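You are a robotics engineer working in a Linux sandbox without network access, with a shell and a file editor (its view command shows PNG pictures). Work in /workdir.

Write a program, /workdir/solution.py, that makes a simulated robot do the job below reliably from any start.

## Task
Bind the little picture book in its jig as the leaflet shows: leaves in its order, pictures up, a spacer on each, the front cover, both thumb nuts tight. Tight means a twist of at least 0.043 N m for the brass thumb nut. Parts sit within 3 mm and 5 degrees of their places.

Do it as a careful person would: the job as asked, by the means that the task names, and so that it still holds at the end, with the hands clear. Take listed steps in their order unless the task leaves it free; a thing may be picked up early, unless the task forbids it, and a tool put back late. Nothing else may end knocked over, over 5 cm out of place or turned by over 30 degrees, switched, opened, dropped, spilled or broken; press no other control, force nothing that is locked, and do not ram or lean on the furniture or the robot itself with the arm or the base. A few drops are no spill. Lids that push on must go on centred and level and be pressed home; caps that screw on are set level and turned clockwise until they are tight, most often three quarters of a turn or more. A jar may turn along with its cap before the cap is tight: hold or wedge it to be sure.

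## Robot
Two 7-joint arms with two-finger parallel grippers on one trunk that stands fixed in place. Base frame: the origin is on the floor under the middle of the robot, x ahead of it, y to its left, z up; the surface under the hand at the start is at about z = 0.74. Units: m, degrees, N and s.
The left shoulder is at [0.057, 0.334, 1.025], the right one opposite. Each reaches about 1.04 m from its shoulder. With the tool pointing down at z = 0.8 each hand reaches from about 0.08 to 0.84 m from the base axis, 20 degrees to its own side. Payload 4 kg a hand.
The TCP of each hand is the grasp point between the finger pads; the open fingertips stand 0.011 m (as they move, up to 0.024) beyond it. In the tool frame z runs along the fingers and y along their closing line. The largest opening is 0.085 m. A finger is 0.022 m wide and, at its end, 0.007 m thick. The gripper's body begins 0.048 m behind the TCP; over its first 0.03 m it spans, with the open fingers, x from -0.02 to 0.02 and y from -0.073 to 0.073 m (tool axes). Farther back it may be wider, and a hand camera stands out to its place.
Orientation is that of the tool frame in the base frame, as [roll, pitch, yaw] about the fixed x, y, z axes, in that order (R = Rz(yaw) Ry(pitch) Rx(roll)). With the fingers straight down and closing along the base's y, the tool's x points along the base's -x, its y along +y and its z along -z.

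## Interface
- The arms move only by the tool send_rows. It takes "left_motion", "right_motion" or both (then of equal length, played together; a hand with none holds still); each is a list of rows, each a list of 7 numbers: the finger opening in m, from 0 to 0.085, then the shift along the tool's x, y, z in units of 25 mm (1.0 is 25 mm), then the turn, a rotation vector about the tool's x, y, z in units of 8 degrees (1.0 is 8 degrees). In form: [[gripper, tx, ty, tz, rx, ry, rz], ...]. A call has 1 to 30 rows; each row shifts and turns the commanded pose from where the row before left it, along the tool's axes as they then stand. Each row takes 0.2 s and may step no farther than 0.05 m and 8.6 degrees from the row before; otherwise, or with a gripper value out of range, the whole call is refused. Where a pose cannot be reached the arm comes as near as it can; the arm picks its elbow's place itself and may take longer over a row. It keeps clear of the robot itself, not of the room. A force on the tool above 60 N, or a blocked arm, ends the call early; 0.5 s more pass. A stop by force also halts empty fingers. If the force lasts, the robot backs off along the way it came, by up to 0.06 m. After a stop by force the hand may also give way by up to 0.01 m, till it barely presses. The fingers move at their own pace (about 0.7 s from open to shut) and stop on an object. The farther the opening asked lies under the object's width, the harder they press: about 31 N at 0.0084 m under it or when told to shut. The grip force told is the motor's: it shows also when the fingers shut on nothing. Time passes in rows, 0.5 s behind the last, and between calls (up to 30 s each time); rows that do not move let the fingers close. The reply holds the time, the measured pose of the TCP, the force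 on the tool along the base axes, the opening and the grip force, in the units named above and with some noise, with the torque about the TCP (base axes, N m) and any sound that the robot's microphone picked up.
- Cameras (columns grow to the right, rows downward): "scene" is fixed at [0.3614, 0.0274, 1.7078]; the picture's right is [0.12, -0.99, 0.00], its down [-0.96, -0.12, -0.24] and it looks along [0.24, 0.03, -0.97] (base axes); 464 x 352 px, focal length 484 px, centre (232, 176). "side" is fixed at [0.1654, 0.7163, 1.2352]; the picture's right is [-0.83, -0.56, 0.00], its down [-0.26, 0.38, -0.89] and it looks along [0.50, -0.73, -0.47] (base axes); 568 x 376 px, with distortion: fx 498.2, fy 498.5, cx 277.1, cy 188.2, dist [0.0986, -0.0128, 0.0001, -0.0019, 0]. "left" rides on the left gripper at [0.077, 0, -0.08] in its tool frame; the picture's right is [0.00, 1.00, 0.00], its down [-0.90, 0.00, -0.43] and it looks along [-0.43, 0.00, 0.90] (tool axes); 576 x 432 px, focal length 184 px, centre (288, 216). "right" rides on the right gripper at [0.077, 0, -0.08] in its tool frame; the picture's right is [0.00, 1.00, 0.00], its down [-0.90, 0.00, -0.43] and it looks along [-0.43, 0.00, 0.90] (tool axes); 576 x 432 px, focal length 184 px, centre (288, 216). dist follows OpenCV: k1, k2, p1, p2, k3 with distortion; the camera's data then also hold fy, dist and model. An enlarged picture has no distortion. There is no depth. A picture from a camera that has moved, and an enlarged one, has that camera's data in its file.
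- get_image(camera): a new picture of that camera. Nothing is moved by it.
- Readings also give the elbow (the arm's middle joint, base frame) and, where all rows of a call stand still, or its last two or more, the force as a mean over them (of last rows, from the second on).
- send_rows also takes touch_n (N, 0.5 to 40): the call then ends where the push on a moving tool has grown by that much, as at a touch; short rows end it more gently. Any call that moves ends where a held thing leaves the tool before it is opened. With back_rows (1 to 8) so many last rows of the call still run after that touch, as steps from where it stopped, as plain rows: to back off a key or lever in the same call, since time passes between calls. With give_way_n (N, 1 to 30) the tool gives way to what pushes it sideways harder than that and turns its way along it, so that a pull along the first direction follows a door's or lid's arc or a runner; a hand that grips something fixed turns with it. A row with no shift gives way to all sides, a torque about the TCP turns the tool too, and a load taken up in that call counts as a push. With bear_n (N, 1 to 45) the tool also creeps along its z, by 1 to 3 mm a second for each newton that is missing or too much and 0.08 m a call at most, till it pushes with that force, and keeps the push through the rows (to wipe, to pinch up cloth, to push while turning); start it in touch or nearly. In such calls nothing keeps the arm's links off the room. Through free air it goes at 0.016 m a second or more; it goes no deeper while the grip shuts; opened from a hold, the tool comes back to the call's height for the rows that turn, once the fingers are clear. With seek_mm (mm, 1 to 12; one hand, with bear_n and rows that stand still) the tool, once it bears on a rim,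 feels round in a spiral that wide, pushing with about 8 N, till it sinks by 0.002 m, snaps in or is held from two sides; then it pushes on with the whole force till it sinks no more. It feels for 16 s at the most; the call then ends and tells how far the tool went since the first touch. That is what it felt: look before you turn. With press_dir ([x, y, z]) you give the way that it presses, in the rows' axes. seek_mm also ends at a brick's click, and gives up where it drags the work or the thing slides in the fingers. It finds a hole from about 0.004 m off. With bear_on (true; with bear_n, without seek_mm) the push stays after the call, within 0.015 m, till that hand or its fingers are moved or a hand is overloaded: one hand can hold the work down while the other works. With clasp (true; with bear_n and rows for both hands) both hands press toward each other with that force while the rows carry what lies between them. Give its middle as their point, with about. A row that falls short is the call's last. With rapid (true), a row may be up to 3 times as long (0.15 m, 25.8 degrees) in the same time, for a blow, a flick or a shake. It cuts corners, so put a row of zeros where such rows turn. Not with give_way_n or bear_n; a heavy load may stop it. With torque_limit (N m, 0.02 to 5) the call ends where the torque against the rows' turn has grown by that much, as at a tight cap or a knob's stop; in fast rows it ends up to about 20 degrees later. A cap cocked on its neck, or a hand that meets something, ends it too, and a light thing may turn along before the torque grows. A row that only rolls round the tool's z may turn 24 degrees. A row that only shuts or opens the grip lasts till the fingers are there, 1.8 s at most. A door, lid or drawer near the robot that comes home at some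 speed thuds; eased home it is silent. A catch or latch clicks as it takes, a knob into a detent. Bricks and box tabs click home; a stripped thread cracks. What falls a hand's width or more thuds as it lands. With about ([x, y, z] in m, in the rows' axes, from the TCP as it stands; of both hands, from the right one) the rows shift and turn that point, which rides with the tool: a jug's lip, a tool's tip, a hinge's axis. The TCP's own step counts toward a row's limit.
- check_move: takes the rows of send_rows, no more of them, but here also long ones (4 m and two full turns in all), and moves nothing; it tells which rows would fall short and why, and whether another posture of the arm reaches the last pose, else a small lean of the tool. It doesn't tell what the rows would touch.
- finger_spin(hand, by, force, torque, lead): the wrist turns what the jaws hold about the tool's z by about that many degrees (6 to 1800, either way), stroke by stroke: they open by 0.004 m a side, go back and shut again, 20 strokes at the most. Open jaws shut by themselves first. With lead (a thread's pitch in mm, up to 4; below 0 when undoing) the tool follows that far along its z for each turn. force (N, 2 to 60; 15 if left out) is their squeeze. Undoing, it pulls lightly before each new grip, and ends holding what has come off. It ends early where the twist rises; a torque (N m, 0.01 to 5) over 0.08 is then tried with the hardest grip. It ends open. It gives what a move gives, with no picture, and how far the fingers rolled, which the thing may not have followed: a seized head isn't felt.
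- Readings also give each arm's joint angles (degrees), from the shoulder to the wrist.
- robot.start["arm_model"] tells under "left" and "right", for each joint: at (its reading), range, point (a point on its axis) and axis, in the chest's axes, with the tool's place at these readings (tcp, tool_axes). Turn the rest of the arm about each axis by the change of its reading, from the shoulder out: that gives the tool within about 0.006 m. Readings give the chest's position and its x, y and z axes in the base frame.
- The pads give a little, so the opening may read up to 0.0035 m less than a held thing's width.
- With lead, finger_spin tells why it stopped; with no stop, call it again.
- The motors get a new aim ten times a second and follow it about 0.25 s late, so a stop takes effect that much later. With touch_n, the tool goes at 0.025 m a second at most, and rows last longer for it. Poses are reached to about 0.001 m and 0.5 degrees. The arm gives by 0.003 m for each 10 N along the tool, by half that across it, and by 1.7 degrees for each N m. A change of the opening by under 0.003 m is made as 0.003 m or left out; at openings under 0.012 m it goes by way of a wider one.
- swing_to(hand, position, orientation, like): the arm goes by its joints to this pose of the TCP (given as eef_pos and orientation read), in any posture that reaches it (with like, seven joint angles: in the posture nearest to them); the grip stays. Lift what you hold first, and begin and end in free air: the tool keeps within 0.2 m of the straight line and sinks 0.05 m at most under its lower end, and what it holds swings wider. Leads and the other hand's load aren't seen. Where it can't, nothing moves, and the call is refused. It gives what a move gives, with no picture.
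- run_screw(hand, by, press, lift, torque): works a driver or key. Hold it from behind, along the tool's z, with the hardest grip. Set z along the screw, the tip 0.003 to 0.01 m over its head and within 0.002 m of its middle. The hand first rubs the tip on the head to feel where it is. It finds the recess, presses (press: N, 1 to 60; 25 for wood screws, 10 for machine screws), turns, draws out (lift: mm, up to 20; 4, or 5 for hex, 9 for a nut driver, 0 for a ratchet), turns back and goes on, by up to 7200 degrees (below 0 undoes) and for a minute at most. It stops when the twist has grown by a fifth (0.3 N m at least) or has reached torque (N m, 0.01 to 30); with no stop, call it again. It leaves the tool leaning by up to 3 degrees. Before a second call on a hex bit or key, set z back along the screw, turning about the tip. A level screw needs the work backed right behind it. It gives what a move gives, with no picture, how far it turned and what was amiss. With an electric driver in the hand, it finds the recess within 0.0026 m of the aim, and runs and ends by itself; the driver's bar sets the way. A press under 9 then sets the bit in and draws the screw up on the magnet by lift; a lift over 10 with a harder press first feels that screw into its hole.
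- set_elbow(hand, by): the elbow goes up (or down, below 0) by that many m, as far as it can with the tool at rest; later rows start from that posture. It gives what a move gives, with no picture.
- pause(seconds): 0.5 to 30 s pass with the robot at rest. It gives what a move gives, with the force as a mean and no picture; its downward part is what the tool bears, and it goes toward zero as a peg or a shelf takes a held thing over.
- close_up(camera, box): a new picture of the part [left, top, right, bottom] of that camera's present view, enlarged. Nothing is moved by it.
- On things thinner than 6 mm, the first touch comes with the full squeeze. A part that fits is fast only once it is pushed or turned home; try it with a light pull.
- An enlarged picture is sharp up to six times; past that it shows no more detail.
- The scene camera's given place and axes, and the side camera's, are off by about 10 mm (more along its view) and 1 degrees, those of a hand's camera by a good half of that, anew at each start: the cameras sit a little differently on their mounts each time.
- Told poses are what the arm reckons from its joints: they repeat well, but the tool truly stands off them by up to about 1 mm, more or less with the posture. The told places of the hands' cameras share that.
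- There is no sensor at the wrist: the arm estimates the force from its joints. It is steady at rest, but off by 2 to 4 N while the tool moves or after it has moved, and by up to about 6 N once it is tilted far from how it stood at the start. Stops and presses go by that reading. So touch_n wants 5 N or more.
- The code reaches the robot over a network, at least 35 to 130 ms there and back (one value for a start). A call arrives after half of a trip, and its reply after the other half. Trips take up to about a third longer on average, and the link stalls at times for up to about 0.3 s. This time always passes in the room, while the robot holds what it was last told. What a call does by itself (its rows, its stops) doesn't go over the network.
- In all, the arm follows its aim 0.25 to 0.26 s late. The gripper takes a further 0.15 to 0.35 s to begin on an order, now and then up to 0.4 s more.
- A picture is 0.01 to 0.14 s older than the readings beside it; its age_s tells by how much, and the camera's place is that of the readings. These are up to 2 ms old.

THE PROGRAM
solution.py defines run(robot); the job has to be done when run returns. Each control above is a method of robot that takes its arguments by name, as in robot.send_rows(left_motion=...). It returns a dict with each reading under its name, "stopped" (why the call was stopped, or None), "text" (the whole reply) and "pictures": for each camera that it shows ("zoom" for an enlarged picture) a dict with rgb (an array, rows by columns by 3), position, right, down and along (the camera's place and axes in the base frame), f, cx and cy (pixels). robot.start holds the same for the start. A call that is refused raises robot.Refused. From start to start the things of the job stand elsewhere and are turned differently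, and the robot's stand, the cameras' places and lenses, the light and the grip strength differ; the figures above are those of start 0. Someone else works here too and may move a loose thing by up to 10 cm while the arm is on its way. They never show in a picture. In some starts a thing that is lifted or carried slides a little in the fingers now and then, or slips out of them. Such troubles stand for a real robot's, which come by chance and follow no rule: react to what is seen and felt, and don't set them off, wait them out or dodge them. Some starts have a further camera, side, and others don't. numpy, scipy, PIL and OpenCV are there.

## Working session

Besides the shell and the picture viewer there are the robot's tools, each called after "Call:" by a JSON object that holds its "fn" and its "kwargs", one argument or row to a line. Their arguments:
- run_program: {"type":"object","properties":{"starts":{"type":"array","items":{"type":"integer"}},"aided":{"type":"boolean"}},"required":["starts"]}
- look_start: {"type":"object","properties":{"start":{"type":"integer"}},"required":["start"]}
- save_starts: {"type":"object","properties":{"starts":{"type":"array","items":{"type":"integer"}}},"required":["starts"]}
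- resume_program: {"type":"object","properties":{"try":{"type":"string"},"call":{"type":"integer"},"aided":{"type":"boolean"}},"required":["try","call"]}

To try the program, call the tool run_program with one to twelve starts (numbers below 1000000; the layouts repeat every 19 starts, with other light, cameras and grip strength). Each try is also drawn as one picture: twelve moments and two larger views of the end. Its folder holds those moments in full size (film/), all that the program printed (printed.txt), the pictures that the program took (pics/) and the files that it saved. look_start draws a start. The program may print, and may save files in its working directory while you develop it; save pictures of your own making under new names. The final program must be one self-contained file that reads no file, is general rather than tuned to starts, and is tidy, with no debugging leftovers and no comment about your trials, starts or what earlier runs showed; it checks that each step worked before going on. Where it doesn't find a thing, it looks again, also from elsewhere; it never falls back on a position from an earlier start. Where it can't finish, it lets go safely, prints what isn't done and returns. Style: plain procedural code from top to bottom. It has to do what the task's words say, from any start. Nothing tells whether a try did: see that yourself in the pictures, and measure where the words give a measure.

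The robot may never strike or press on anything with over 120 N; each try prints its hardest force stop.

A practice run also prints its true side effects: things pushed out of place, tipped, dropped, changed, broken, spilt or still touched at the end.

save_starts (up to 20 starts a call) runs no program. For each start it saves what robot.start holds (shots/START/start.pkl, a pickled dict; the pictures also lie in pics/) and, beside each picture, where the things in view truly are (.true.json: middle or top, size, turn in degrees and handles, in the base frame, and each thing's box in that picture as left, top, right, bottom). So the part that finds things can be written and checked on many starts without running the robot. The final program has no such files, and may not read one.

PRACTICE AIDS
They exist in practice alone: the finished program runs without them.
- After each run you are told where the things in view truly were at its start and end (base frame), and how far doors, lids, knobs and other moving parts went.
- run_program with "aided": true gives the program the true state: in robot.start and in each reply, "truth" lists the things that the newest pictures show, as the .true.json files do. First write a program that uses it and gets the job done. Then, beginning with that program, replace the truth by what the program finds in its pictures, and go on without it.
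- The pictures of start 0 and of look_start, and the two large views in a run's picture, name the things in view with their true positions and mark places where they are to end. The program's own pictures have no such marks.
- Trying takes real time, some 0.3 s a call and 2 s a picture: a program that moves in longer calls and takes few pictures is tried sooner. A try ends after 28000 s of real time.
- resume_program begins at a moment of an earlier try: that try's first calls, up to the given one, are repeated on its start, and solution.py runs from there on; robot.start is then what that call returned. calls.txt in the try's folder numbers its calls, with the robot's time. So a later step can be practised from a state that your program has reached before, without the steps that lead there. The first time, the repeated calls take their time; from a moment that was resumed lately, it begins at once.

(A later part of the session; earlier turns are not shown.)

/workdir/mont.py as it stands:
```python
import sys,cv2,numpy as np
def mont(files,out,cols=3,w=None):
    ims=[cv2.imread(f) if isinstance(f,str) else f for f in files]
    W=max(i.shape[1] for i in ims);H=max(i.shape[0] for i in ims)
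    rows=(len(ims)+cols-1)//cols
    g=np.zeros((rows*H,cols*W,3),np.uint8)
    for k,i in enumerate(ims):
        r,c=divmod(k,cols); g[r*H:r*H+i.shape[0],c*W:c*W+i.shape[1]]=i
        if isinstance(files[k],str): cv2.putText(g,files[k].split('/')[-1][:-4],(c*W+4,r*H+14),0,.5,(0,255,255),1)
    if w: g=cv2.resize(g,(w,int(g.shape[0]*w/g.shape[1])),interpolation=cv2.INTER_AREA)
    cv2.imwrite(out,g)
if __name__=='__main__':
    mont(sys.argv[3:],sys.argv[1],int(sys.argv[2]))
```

```bash
cd /workdir && grep -n -B12 -A3 "PRINT Setback: the fingers missed" runs/039_start102/log.txt | cut -c1-200; grep "EXAMINED\|TAKE.* spacer\|COAX" runs/039_start102/log.txt | cut -c1-150;  head -30 runs/039_start110/log.txt | cut -c1-170
```

```text
221- 205.5 #193   mv r 1 (528.1 8.6 890.6|-179.9 0.2 30.4) err [ 0.59 -0.29 -0.05] F [1.5, -1.0, 0.0] w 0.0851 0.1  
222- 205.5 #194 fit098 examine spacer q 0.38 n 71 (610.2 -12.8 776.9|-7.1 3.9 91.9) d (0.1 1.7 -5.2|-4.5 0.3 0.5) jig: (-0.1 0.5 14.4|-7.1 3.9 2.0)
223- 207.3 #195   mv r 5 (588.0 -95.4 890.4|-179.8 0.2 30.4) err [ 0.22 -0.61 -0.23] F [-0.6, -0.2, 0.5] w 0.0851 0.0  
224- 208.1 #196   mv r 1 (587.8 -95.1 890.5|-179.9 0.2 30.4) err [ 0.   -0.24 -0.1 ] F [-0.6, 0.0, 0.5] w 0.0851 0.1  
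225- 208.1 #197 fit099 examine spacer q 0.58 n 150 (610.3 -13.3 776.3|10.2 -3.6 88.7) d (-0.4 1.6 -5.8|13.0 -7.0 -3.1) jig: (-0.6 0.4 13.9|10.2 -3.6 -1.3)
226- 208.1 #197 EXAMINED spacer ('(610.3 -13.3 776.3|10.2 -3.6 88.7)', 'axis', array([ 0.17, -0.07,  0.98]))
227- 211.7 #198   mv r 6 (615.6 -17.0 832.7|-176.3 10.1 -0.7) err [ 0.72 -0.01  0.05] F [0.2, 0.0, 0.9] w 0.028 0.0  
228- 211.7 #198 TAKE fetch_home spacer right (610.3 -13.3 776.3|10.2 -3.6 88.7) grip (0.0 -0.8 22.0|180.0 0.0 -90.0) w 21.0
229- 212.5 #199   mv r 1 (615.4 -15.5 819.4|-176.3 10.1 -0.6) err [ 0.49  0.17 -0.34] F [0.7, -0.4, 1.1] w 0.028 0.1  
230- 213.7 #200   mv r 3 (615.3 -16.1 811.2|-176.3 10.2 -0.6) err [ 0.39 -0.43 -0.54] F [0.3, -0.8, 1.1] w 0.028 0.0  
231- 215.3 #201   mv r 5 (615.3 -14.6 798.2|-176.3 10.1 -0.6) err [ 0.71 -0.2  -0.07] F [-0.3, -1.2, 0.9] w 0.028 0.0 {'touch_n': 6} 
232- 216.7 #202   mv r 2 (615.0 -13.7 798.3|-176.2 10.1 -0.6) err [0.34 0.72 0.03] F [0.3, 1.7, 1.7] w 0.0171 1.2  
233: 216.7 #202 PRINT Setback: the fingers missed the spacer
234- 216.7 #202 STATE e202
235- 217.7 #203   mv r 2 (615.0 -13.8 798.3|-176.2 10.1 -0.6) err [0.31 0.55 0.03] F [0.3, 1.9, 1.6] w 0.0171 1.6  
236- 219.2 #204   mv r 4 (615.4 -13.9 833.4|-176.3 10.1 -0.6) err [0.68 0.4  0.29] F [1.4, 0.9, 0.4] w 0.0168 0.0  
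--
313- 253.0 #259 fit155 examine spacer q 0.66 n 108 (610.1 -13.0 775.7|7.2 -17.9 88.4) d (0.1 -0.2 1.3|7.4 -9.7 -2.6) jig: (-0.2 0.5 13.4|7.2 -17.9 -1.6)
314- 254.8 #260   mv r 5 (589.8 -99.0 874.6|-179.9 -0.1 29.5) err [-0.21  0.39 -0.25] F [0.1, 0.1, 1.2] w 0.0851 0.1  
315- 255.6 #261   mv r 1 (589.6 -98.9 874.8|179.9 -0.1 29.5) err [-0.38  0.45 -0.02] F [0.6, 0.0, 1.2] w 0.0851 0.0  
316- 255.6 #262 fit156 examine spacer q 0.77 n 194 (610.1 -13.1 774.5|11.9 -17.5 86.3) d (-0.5 -0.2 -1.1|4.1 0.2 -2.0) jig: (-0.3 0.5 12.3|11.9 -17.5 -3.6)
317- 255.6 #262 EXAMINED spacer ('(610.1 -13.1 774.5|11.9 -17.5 86.3)', 'axis', array([ 0.19, -0.31,  0.93]))
318- 258.8 #263   mv r 7 (609.8 -30.3 829.7|-162.6 2.2 -3.3) err [-0.45 -0.37  0.32] F [1.0, -0.7, 2.0] w 0.0277 0.0  
319- 259.6 #264   mv r 1 (609.2 -30.0 826.1|-162.6 2.1 -3.1) err [-1.05 -0.07  0.22] F [2.0, 0.0, 2.8] w 0.0277 0.0  
320- 259.6 #264 TAKE fetch_home spacer right (610.1 -13.1 774.5|11.9 -17.5 86.3) grip (-0.6 3.0 20.5|180.0 -10.0 -90.0) w 21.0
321- 260.4 #265   mv r 1 (609.4 -24.0 814.1|-162.6 2.0 -3.0) err [-1.23 -0.07 -0.67] F [0.7, 0.0, 2.3] w 0.0277 0.1  
322- 261.6 #266   mv r 3 (610.4 -23.7 806.4|-162.6 1.8 -3.0) err [-0.23  0.23 -0.37] F [0.7, -1.7, 2.0] w 0.0277 0.0  
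323- 263.4 #267   mv r 5 (610.7 -20.1 794.7|-162.6 1.8 -3.1) err [-0.4   0.03  0.33] F [0.3, -1.4, 2.7] w 0.0277 0.5 {'touch_n': 6} 
324- 264.8 #268   mv r 2 (610.7 -20.1 794.6|-162.6 1.8 -3.1) err [-0.36  0.03  0.2 ] F [0.5, -0.6, 1.8] w 0.0168 0.2  
325: 264.8 #268 PRINT Setback: the fingers missed the spacer
326- 264.8 #268 STATE e268
327- 265.9 #269   mv r 2 (610.7 -20.1 794.7|-162.6 1.8 -3.1) err [-0.32  0.02  0.28] F [0.5, -0.7, 1.8] w 0.0168 0.0  
328- 267.3 #270   mv r 4 (610.3 -19.4 834.6|-162.6 1.8 -3.1) err [-0.69  0.72  0.22] F [0.7, -0.8, 1.5] w 0.0168 0.1  
 171.1 #147 TAKE pick_flat spacer right (470.1 -71.5 754.1|-0.1 -0.3 110.2) grip (0.0 0.0 17.3|180.0 0.0 0.0) w 56.0
 208.1 #197 EXAMINED spacer ('(610.3 -13.3 776.3|10.2 -3.6 88.7)', 'axis', array([ 0.17, -0.07,  0.98]))
 211.7 #198 TAKE fetch_home spacer right (610.3 -13.3 776.3|10.2 -3.6 88.7) grip (0.0 -0.8 22.0|180.0 0.0 -90.0) w 21.0
 255.6 #262 EXAMINED spacer ('(610.1 -13.1 774.5|11.9 -17.5 86.3)', 'axis', array([ 0.19, -0.31,  0.93]))
 259.6 #264 TAKE fetch_home spacer right (610.1 -13.1 774.5|11.9 -17.5 86.3) grip (-0.6 3.0 20.5|180.0 -10.0 -90.0) w 21.0
 309.8 #306 TAKE pick_flat spacer right (485.5 -112.1 754.1|-0.1 -0.3 110.2) grip (0.0 0.0 17.3|180.0 0.0 0.0) w 56.0
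 367.7 #354 TAKE pick_flat spacer right (454.9 -29.7 754.2|-0.1 -0.3 110.2) grip (0.0 0.0 17.3|180.0 0.0 0.0) w 56.0
 425.3 #402 TAKE pick_flat spacer right (500.7 -153.5 754.1|0.0 -0.5 110.2) grip (0.0 0.0 17.3|180.0 0.0 0.0) w 56.0
 457.6 #440 EXAMINED spacer ('(610.0 -13.5 783.0|-0.4 -7.6 90.1)', 'axis', array([-0.01, -0.13,  0.99]))
 461.7 #441 TAKE fetch_home spacer right (610.0 -13.5 783.0|-0.4 -7.6 90.1) grip (-2.6 0.0 15.5|180.0 -5.0 0.0) w 56.0
 486.9 #462 TAKE pick_flat spacer right (500.0 -154.5 754.2|0.0 -0.5 109.3) grip (0.0 0.0 17.3|180.0 0.0 0.0) w 56.0
 519.6 #493 EXAMINED spacer ('(516.6 -175.8 743.3|-0.0 -16.9 108.3)', 'axis', array([ 0.09, -0.28,  0.96]))
 524.5 #495 TAKE fetch_home spacer right (516.6 -175.8 743.3|-0.0 -16.9 108.3) grip (-4.4 0.0 17.0|180.0 20.0 0.0) w 56.0
 550.4 #517 TAKE pick_flat spacer right (500.1 -154.3 754.2|0.1 -0.5 109.9) grip (0.0 0.0 17.3|180.0 0.0 0.0) w 56.0
 910.9 #683 EXAMINED nut ('(424.5 -273.4 741.1|0.0 -0.0 0.0)', 'axis', array([-0., -0.,  1.]))
 954.7 #729 EXAMINED nut ('(505.8 -289.5 741.1|0.0 -0.0 -0.0)', 'axis', array([-0., -0.,  1.]))
  16.3 #4   mv r 17 (580.3 -50.1 980.4|179.7 0.0 179.9) err [ 0.3 -0.1  0.4] F [-1.2, -1.6, -0.8] w 0.0852 0.0  
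  17.1 #5   mv r 1 (581.1 -51.1 980.6|179.6 0.0 179.9) err [ 1.07 -1.09  0.56] F [-0.4, -0.9, -2.2] w 0.0852 0.2  
  17.1 #6 wide006
  17.1 #7 fit001 spot jig q 0.46 n 109 (750.5 -19.8 761.2|0.0 0.2 90.1) d (-2.3 1.0 -0.8|0.0 0.2 0.1)
  17.1 #8 fit002 spot jig q 0.18 n 42 (723.3 -460.6 761.7|0.0 0.3 0.3) d (-0.2 -1.6 -0.3|0.0 0.3 0.3)
  17.1 #9 fit003 spot jig q 0.62 n 118 (674.2 161.9 751.3|0.3 -0.4 169.0) d (-9.9 -11.9 -10.7|0.3 -0.4 1.0)
  22.4 #10   mv r 17 (359.9 -400.0 1010.2|-179.9 -0.2 49.8) err [-0.1  0.   0.2] F [3.4, 1.1, 1.4] w 0.0852 0.0  
  26.8 #11   mv l 14 (661.5 184.8 1070.8|179.8 -37.9 0.4) err [1.15 1.85 0.8 ] F [1.3, -0.5, 0.8] w 0.0852 0.1  
  30.3 #13   mv l 14 (360.7 401.0 1009.5|179.7 -0.2 -50.1) err [ 0.7  1.  -0.5] F [2.1, -0.5, 0.5] w 0.0852 0.2  
  35.5 #14   mv r 23 (661.5 121.3 1072.6|-179.9 -38.0 -0.5) err [ 1.15 -1.65  2.6 ] F [0.7, 0.4, 0.8] w 0.0852 0.1  
  36.4 #15   mv r 1 (661.0 123.2 1069.3|-179.9 -38.0 0.2) err [ 0.65  0.25 -0.7 ] F [1.4, 1.6, 0.9] w 0.0852 0.0  
  41.7 #17   mv r 23 (362.7 -401.2 1008.5|179.9 -0.2 50.4) err [ 2.7 -1.2 -1.5] F [-0.6, 1.4, 0.0] w 0.0852 0.1  
  42.5 #18   mv r 1 (360.1 -400.3 1010.4|179.9 0.0 49.8) err [ 0.1 -0.3  0.4] F [-1.4, 0.6, 0.0] w 0.0852 0.1  
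  45.8 #19   mv l 12 (610.5 233.2 1069.6|179.6 -38.0 0.2) err [ 0.15  0.25 -0.4 ] F [0.5, -1.1, 0.5] w 0.0852 0.1  
  45.8 #20 PRINT Setback: the leaflet cannot be read
  49.8 #21   mv l 12 (360.5 399.5 1009.8|179.9 0.1 -50.0) err [ 0.5 -0.5 -0.2] F [2.1, -0.2, 1.8] w 0.0852 0.0  
  53.9 #22   mv r 17 (580.7 -50.5 978.4|179.9 -0.1 180.0) err [ 0.7 -0.5 -1.6] F [0.2, 0.3, -1.3] w 0.0852 0.0  
  54.7 #23   mv r 1 (580.8 -50.6 978.9|179.8 0.0 179.9) err [ 0.73 -0.55 -0.94] F [0.1, 1.0, -2.1] w 0.0852 0.0  
  54.7 #24 wide024
  54.7 #25 fit004 spot jig q 0.83 n 154 (771.9 -15.8 741.7|1.8 0.0 90.0) d (-1.3 -20.4 -20.3|1.8 0.0 -0.0)
  59.6 #26   mv r 17 (359.8 -399.1 1009.7|179.8 -0.1 49.8) err [-0.2  0.9 -0.3] F [0.4, 2.0, -0.5] w 0.0852 0.1  
  64.4 #27   mv l 21 (713.5 -31.9 1070.3|179.9 -37.5 0.1) err [1.44 0.87 0.3 ] F [-0.1, -0.8, 1.1] w 0.0852 0.0  
  67.4 #29   mv l 11 (551.0 57.4 980.3|179.8 0.0 -49.7) err [1.   0.17 0.3 ] F [1.3, -1.2, 2.0] w 0.0852 0.0  
  68.2 #30   mv l 1 (551.0 57.3 980.4|179.7 -0.0 -49.6) err [0.9  0.06 0.37] F [0.7, -0.5, 1.8] w 0.0852 0.1  
  68.2 #31 wide031
  68.2 #32 fit005 spot blue q 1.00 n 340 (627.1 97.6 747.9|0.3 0.0 168.9) d (-0.9 -1.0 -3.6|0.3 0.0 0.9)
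  68.2 #33 fit006 spot blue q 0.60 n 202 (719.3 78.9 750.2|-0.9 -0.8 -11.2) d (1.0 1.9 -1.3|-0.9 -0.8 0.8)
  68.2 #33 fit007 spot blue q 0.60 n 203 (719.3 78.9 750.3|-1.2 -1.4 -11.3) d (0.9 1.9 -1.2|-1.2 -1.4 0.7)
  68.2 #34 wide034
  68.2 #35 wide035
```

```bash
cd /workdir && sed -n '/#147 TAKE/,/#197 EXAM/p' runs/039_start102/log.txt | grep -v "spot" | cut -c1-200; sed -n '/#268 STATE/,/#306 TAKE/p' runs/039_start102/log.txt | grep -v "spot\| mv " | cut -c1-200
```

```text
 171.1 #147 TAKE pick_flat spacer right (470.1 -71.5 754.1|-0.1 -0.3 110.2) grip (0.0 0.0 17.3|180.0 0.0 0.0) w 56.0
 172.1 #148   mv r 1 (470.0 -70.9 793.8|179.8 -0.3 110.5) err [-0.08  0.69  0.41] F [0.8, -0.1, 1.6] w 0.0633 0.0  
 173.3 #149   mv r 3 (470.2 -71.8 785.7|179.9 -0.2 110.4) err [ 0.12 -0.21  0.31] F [1.7, -0.2, 1.6] w 0.0633 0.1  
 174.9 #150   mv r 5 (470.5 -71.4 770.9|179.9 -0.2 110.4) err [ 0.51 -0.   -0.2 ] F [0.7, 0.2, 0.3] w 0.0633 0.0 {'touch_n': 6} 
 177.5 #151   mv r 2 (470.5 -71.0 771.1|179.9 -0.2 110.4) err [0.45 0.4  0.02] F [0.8, -1.0, 2.5] w 0.056 19.8  
 178.7 #152   mv r 3 (470.9 -71.3 790.7|179.9 -0.2 110.4) err [ 0.81  0.06 -0.39] F [0.8, -1.4, 0.4] w 0.056 19.1  
 178.7 #153 fit071 in_hand spacer q 1.00 n 100 (469.9 -70.9 774.0|-0.5 -1.1 110.2) d (0.6 -0.3 0.6|-0.4 -0.8 -0.1)
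 179.9 #154   mv r 2 (470.6 -70.9 826.2|179.8 -0.2 110.4) err [0.43 0.45 0.49] F [1.1, -1.0, 0.0] w 0.056 19.5  
 181.8 #155   mv r 6 (609.0 -13.0 825.4|-179.7 0.8 89.8) err [ 0.07  0.13 -0.52] F [-0.7, -1.4, 1.0] w 0.056 19.3  
 182.8 #156   mv r 1 (608.9 -13.0 815.9|-179.7 0.8 89.8) err [-0.03  0.13 -0.53] F [1.0, 0.6, 2.3] w 0.056 19.6  
 182.8 #157 fit072 in_hand spacer q 1.00 n 100 (609.0 -12.8 799.8|-0.2 -0.1 89.6) d (0.2 -0.0 0.1|-0.1 0.0 -0.0) jig: (0.4 0.1 38.1|-0.2 -0.1 -0.2)
 182.8 #158 fit073 measure_jig jig q 0.99 n 166 (610.3 -13.7 761.7|-0.0 -0.2 90.0) d (-0.5 -1.2 -0.1|-0.0 -0.2 0.2)
 183.9 #159   mv r 1 (610.0 -14.2 816.3|-179.7 0.8 90.3) err [-0.17 -0.39  0.11] F [1.5, 0.3, 1.5] w 0.056 19.3  
 185.1 #160   mv r 3 (610.2 -14.1 808.9|-179.7 0.8 90.3) err [ 0.03 -0.29 -0.79] F [0.6, -0.5, 1.6] w 0.056 19.1  
 187.0 #161   mv r 8 (610.1 -14.1 799.4|-179.7 0.8 90.3) err [-0.05 -0.56 13.13] F [0.5, -0.8, 2.8] w 0.056 19.4 {'touch_n': 6} stopped in row 6 (right hand): the force on the tool changed by as much 
 187.0 #162 fit074 in_hand spacer q 1.00 n 60 (609.9 -13.9 782.6|-0.2 -0.5 90.1) d (-0.2 0.0 -0.2|-0.0 -0.4 0.1) jig: (-0.2 0.4 20.9|-0.2 -0.5 0.1)
 187.0 #162 RELEASE spacer (610.3 -14.2 783.0|-0.2 -0.5 90.2) slant 1
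 188.6 #163   mv r 2 (610.1 -14.0 799.4|-179.7 0.8 90.3) err [0.  0.1 0. ] F [0.6, -0.5, 2.2] w 0.0664 0.0  
 190.0 #164   mv r 4 (609.7 -13.4 831.2|-179.7 0.8 90.4) err [-0.4   0.69  0.33] F [0.8, -0.1, 1.9] w 0.0664 0.1  
 190.0 #165 fit075 measure_jig jig q 1.00 n 238 (610.3 -13.6 761.8|-0.0 -0.2 90.0) d (0.1 0.0 0.1|-0.0 -0.2 -0.0)
 190.0 #166 fit076 in_stack spacer q 0.51 n 45 (610.8 -12.7 762.2|-0.4 0.6 90.2) d (1.0 -0.4 -1.6|-0.4 0.6 0.2) jig: (1.0 -0.4 0.4|-0.4 0.6 0.2)
 192.8 #167   mv r 9 (556.8 -86.9 878.1|179.9 0.1 25.9) err [0.3  0.32 0.16] F [1.2, -0.5, 0.9] w 0.0851 0.0  
 193.6 #168   mv r 1 (557.0 -86.6 878.0|179.9 0.2 26.1) err [0.47 0.59 0.04] F [0.9, -0.3, 0.8] w 0.0851 0.1  
 193.6 #169 fit077 measure_jig jig q 1.00 n 238 (610.7 -12.7 762.5|-0.0 0.1 89.9) d (0.9 -0.4 0.7|-0.0 0.1 -0.0)
 194.8 #170   mv r 2 (558.8 -42.4 873.3|-180.0 0.4 29.9) err [-0.01  0.44 -0.26] F [1.2, -0.8, 1.3] w 0.0851 0.0  
 195.7 #171   mv r 1 (558.6 -42.5 873.6|-179.9 0.3 29.9) err [-0.21  0.3   0.07] F [1.3, -0.9, 1.2] w 0.0851 0.1  
 195.7 #172 fit078 in_stack spacer q 0.51 n 44 (610.5 -12.8 766.7|-0.1 -0.1 88.4) d (-0.1 0.1 2.2|-0.1 -0.1 -1.5) jig: (-0.1 0.1 4.2|-0.1 -0.1 -1.5)
 196.7 #173   mv r 1 (558.5 -43.3 900.1|-179.9 0.3 29.9) err [0.09 0.46 0.1 ] F [0.7, -0.4, 0.9] w 0.0851 0.0  
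 197.5 #174   mv r 1 (558.9 -43.7 900.4|-179.9 0.3 29.9) err [0.48 0.02 0.39] F [0.8, -0.4, 1.3] w 0.0851 0.2  
 197.5 #175 wide175
 200.2 #183   mv r 1 (558.8 -43.7 900.3|-179.9 0.3 29.9) err [0.33 0.01 0.25] F [0.8, -0.4, 1.3] w 0.0851 0.0  
 200.2 #184 wide184
 202.4 #189   mv r 1 (557.8 -42.5 890.9|180.0 0.2 30.4) err [0.21 0.44 0.27] F [0.7, -0.1, 1.0] w 0.0851 0.1  
 203.3 #190   mv r 1 (557.8 -42.5 890.9|-179.9 0.2 30.4) err [0.19 0.4  0.25] F [0.9, -0.2, 0.9] w 0.0851 0.1  
 203.3 #191 fit097 examine spacer q 0.55 n 52 (611.7 -12.6 782.1|-2.7 3.6 91.5) d (0.1 -2.2 2.6|-2.7 3.6 -0.1) jig: (0.1 -1.0 19.7|-2.7 3.6 1.5)
 204.7 #192   mv r 3 (528.4 8.7 890.9|180.0 0.2 30.4) err [ 0.99 -0.22  0.27] F [1.5, -1.1, -0.1] w 0.0851 0.0  
 205.5 #193   mv r 1 (528.1 8.6 890.6|-179.9 0.2 30.4) err [ 0.59 -0.29 -0.05] F [1.5, -1.0, 0.0] w 0.0851 0.1  
 205.5 #194 fit098 examine spacer q 0.38 n 71 (610.2 -12.8 776.9|-7.1 3.9 91.9) d (0.1 1.7 -5.2|-4.5 0.3 0.5) jig: (-0.1 0.5 14.4|-7.1 3.9 2.0)
 207.3 #195   mv r 5 (588.0 -95.4 890.4|-179.8 0.2 30.4) err [ 0.22 -0.61 -0.23] F [-0.6, -0.2, 0.5] w 0.0851 0.0  
 208.1 #196   mv r 1 (587.8 -95.1 890.5|-179.9 0.2 30.4) err [ 0.   -0.24 -0.1 ] F [-0.6, 0.0, 0.5] w 0.0851 0.1  
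 208.1 #197 fit099 examine spacer q 0.58 n 150 (610.3 -13.3 776.3|10.2 -3.6 88.7) d (-0.4 1.6 -5.8|13.0 -7.0 -3.1) jig: (-0.6 0.4 13.9|10.2 -3.6 -1.3)
 208.1 #197 EXAMINED spacer ('(610.3 -13.3 776.3|10.2 -3.6 88.7)', 'axis', array([ 0.17, -0.07,  0.98]))
 264.8 #268 STATE e268
 280.5 #278 fit157 measure_jig jig q 1.00 n 238 (610.4 -12.8 762.5|-0.0 0.0 89.9) d (0.0 0.1 0.2|-0.0 0.0 -0.0)
 282.5 #281 fit158 in_stack spacer q 0.82 n 76 (609.7 -12.3 764.7|0.5 0.3 90.1) d (0.5 0.7 0.2|0.5 0.3 0.2) jig: (0.5 0.7 2.2|0.5 0.3 0.2)
 282.5 #281 STATE s2
 282.5 #281 STEP pink 4.5
 282.5 #281 PLAN pink right (-24.0 0.0 17.3|180.0 0.0 0.0)
 287.5 #284 fit159 pick_flat pink q 0.99 n 337 (554.0 -306.0 754.2|-0.1 -0.1 160.2) d (0.1 -1.3 1.3|0.0 -0.2 -0.1)
 287.5 #284 TAKE pick_flat pink right (554.0 -306.0 754.2|-0.1 -0.1 160.2) grip (-24.0 0.0 17.3|180.0 0.0 0.0) w 56.0
 294.1 #290 fit160 in_hand pink q 1.00 n 204 (554.5 -306.8 774.9|0.1 0.0 160.4) d (-0.4 -0.1 0.3|0.2 0.1 0.3)
 298.9 #294 fit161 in_hand pink q 0.99 n 203 (611.1 -12.3 801.8|0.3 -0.4 90.0) d (0.3 -0.1 0.4|0.1 -0.3 -0.1) jig: (0.4 -0.6 39.3|0.3 -0.4 0.1)
 298.9 #295 fit162 measure_jig jig q 1.00 n 76 (610.4 -13.1 762.2|0.0 0.0 89.9) d (-0.4 0.0 -0.3|0.0 0.0 -0.0)
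 303.5 #299 fit163 in_hand pink q 0.99 n 163 (610.5 -13.0 770.6|0.4 0.5 90.0) d (-0.2 0.0 -0.4|0.2 0.4 0.0) jig: (0.1 -0.1 8.5|0.4 0.5 0.1)
 303.5 #299 RELEASE pink (610.7 -13.0 771.2|0.4 0.5 90.1) slant 1
 306.7 #302 fit164 measure_jig jig q 1.00 n 205 (610.3 -13.5 762.1|-0.0 -0.1 90.0) d (-0.3 0.1 -0.0|-0.0 -0.1 0.0)
 306.7 #303 fit165 in_stack pink q 0.99 n 306 (610.5 -12.6 766.7|-0.0 -0.1 90.1) d (0.9 -0.2 0.1|-0.0 -0.1 0.1) jig: (0.9 -0.2 4.6|-0.0 -0.1 0.1)
 306.7 #303 STATE s3
 306.7 #303 STEP spacer 6.5
 306.7 #303 PLAN spacer right (0.0 0.0 17.3|180.0 0.0 0.0)
 309.8 #306 fit166 pick_flat spacer q 1.00 n 125 (485.5 -112.1 754.1|-0.1 -0.3 110.2) d (-0.1 -0.7 -0.1|-0.0 -0.3 -0.1)
 309.8 #306 TAKE pick_flat spacer right (485.5 -112.1 754.1|-0.1 -0.3 110.2) grip (0.0 0.0 17.3|180.0 0.0 0.0) w 56.0
```

```bash
cd /workdir && python3 mont.py /tmp/m.png 2 runs/039_start110/fits/00[1-4].jpg; grep "spot jig" runs/039_start1*/log.txt | awk '{print $1,$3,$4,$8,$11,$12,$13}' | awk '$4>0.4'
```

```text
runs/039_start100/log.txt: #7 fit001 0.94 (601.5 35.7 760.9|1.2
runs/039_start100/log.txt: #82 fit031 1.00 (609.6 36.6 761.8|1.2
runs/039_start101/log.txt: #7 fit001 0.97 (615.2 83.4 747.1|1.1
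runs/039_start101/log.txt: #82 fit032 0.99 (611.1 86.6 760.0|0.9
runs/039_start102/log.txt: #7 fit001 0.98 (607.0 -12.1 769.1|0.4
runs/039_start102/log.txt: #82 fit032 1.00 (610.5 -12.5 761.9|1.1
runs/039_start103/log.txt: #7 fit001 1.00 (609.9 32.6 755.2|1.6
runs/039_start103/log.txt: #82 fit031 0.99 (609.9 36.3 761.0|1.1
runs/039_start104/log.txt: #7 fit001 0.99 (602.5 36.2 760.4|1.4
runs/039_start104/log.txt: #86 fit039 1.00 (608.5 37.9 761.0|1.4
runs/039_start105/log.txt: #7 fit001 0.68 (714.2 -13.8 756.8|0.3
runs/039_start105/log.txt: #80 fit028 0.90 (710.9 -13.4 761.0|2.1
runs/039_start106/log.txt: #7 fit001 0.94 (662.3 84.3 757.9|1.5
runs/039_start106/log.txt: #80 fit028 0.96 (661.4 86.1 760.4|1.4
runs/039_start107/log.txt: #7 fit001 0.98 (660.1 -59.1 752.5|1.7
runs/039_start107/log.txt: #80 fit028 0.91 (661.3 -62.3 760.9|1.5
runs/039_start108/log.txt: #7 fit001 0.99 (610.9 76.1 751.0|0.7
runs/039_start108/log.txt: #81 fit031 0.97 (612.4 87.2 762.2|0.8
runs/039_start109/log.txt: #7 fit001 1.00 (613.9 38.7 759.5|0.8
runs/039_start109/log.txt: #82 fit031 1.00 (609.8 37.1 762.2|1.0
runs/039_start110/log.txt: #7 fit001 0.46 (750.5 -19.8 761.2|0.0
runs/039_start110/log.txt: #9 fit003 0.62 (674.2 161.9 751.3|0.3
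runs/039_start110/log.txt: #25 fit004 0.83 (771.9 -15.8 741.7|1.8
runs/039_start110/log.txt: #97 fit029 0.92 (761.5 -12.6 761.1|2.1
runs/039_start111/log.txt: #7 fit001 1.00 (606.6 36.2 770.6|1.0
runs/039_start111/log.txt: #84 fit035 1.00 (609.9 37.1 761.7|0.9
```

View /tmp/m.png

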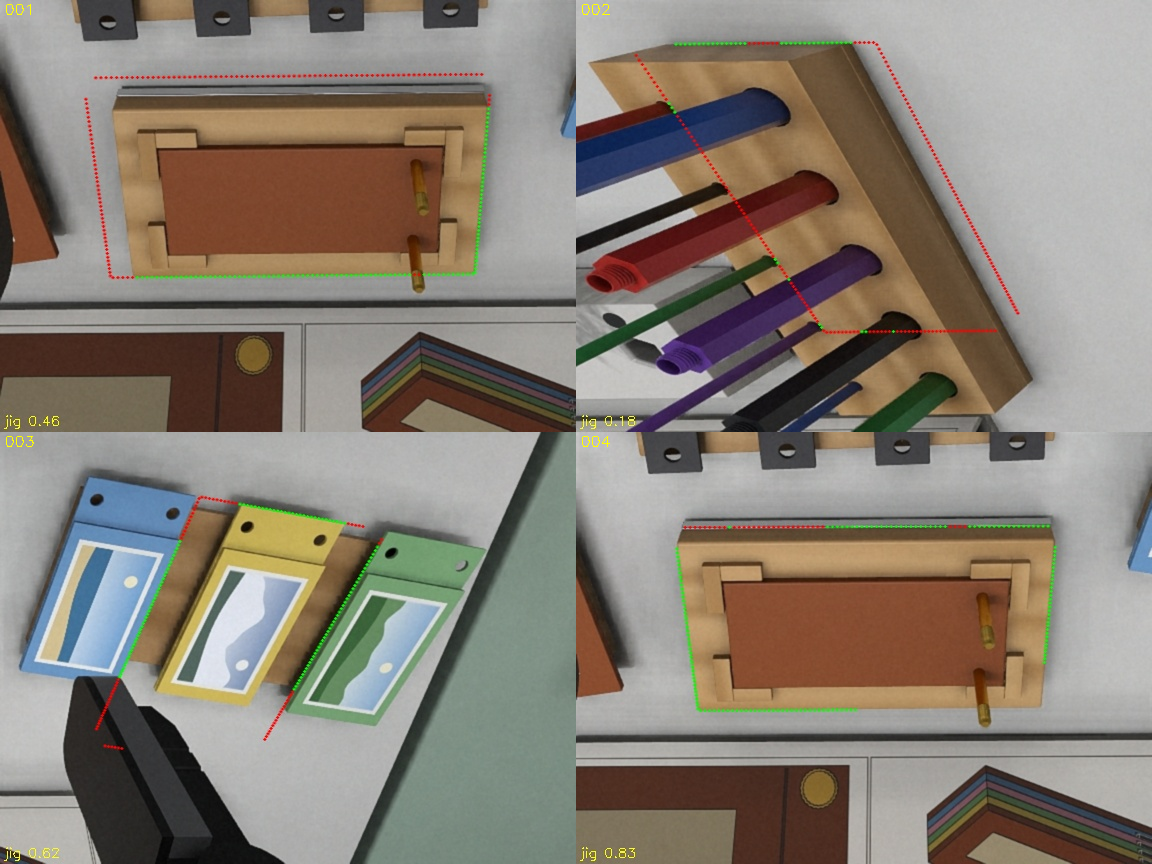

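```bash
cd /workdir && python3 mont.py /tmp/m.png 3 runs/039_start102/fits/{076,078,098,099,156,158}.jpg; sed -n '/#202 STATE/,/#262 EXAM/p' runs/039_start102/log.txt | grep "in_stack" | cut -c1-200; for d in runs/033* runs/039*; do grep -h "in_stack" $d/log.txt; done | awk '{print ($5=="spacer"?"spacer":"leaf"),$7}' | sort | uniq -c | awk '{printf "%s %s x%s; ",$2,$3,$1}'
```

```text
 235.0 #215 fit101 in_stack spacer q 0.49 n 44 (610.5 -12.9 765.9|-0.3 -0.0 88.4) d (-0.1 0.1 1.7|-0.3 -0.0 -1.5) jig: (-0.1 0.1 3.7|-0.3 -0.0 -1.5)
leaf 0.00 x5; leaf 0.85 x2; leaf 0.87 x1; leaf 0.89 x1; leaf 0.90 x2; leaf 0.91 x2; leaf 0.92 x1; leaf 0.93 x5; leaf 0.94 x12; leaf 0.95 x2; leaf 0.96 x4; leaf 0.97 x9; leaf 0.98 x9; leaf 0.99 x17; leaf 1.00 x43; spacer 0.00 x1; spacer 0.49 x1; spacer 0.51 x2; spacer 0.69 x1; spacer 0.77 x1; spacer 0.80 x1; spacer 0.82 x1; spacer 0.84 x1; spacer 0.86 x1; spacer 0.90 x1; spacer 0.91 x2; spacer 0.92 x1; spacer 0.93 x2; spacer 0.94 x5; spacer 0.95 x4; spacer 0.96 x4; spacer 0.97 x6; spacer 0.98 x3; spacer 0.99 x21; spacer 1.00 x31; 
```

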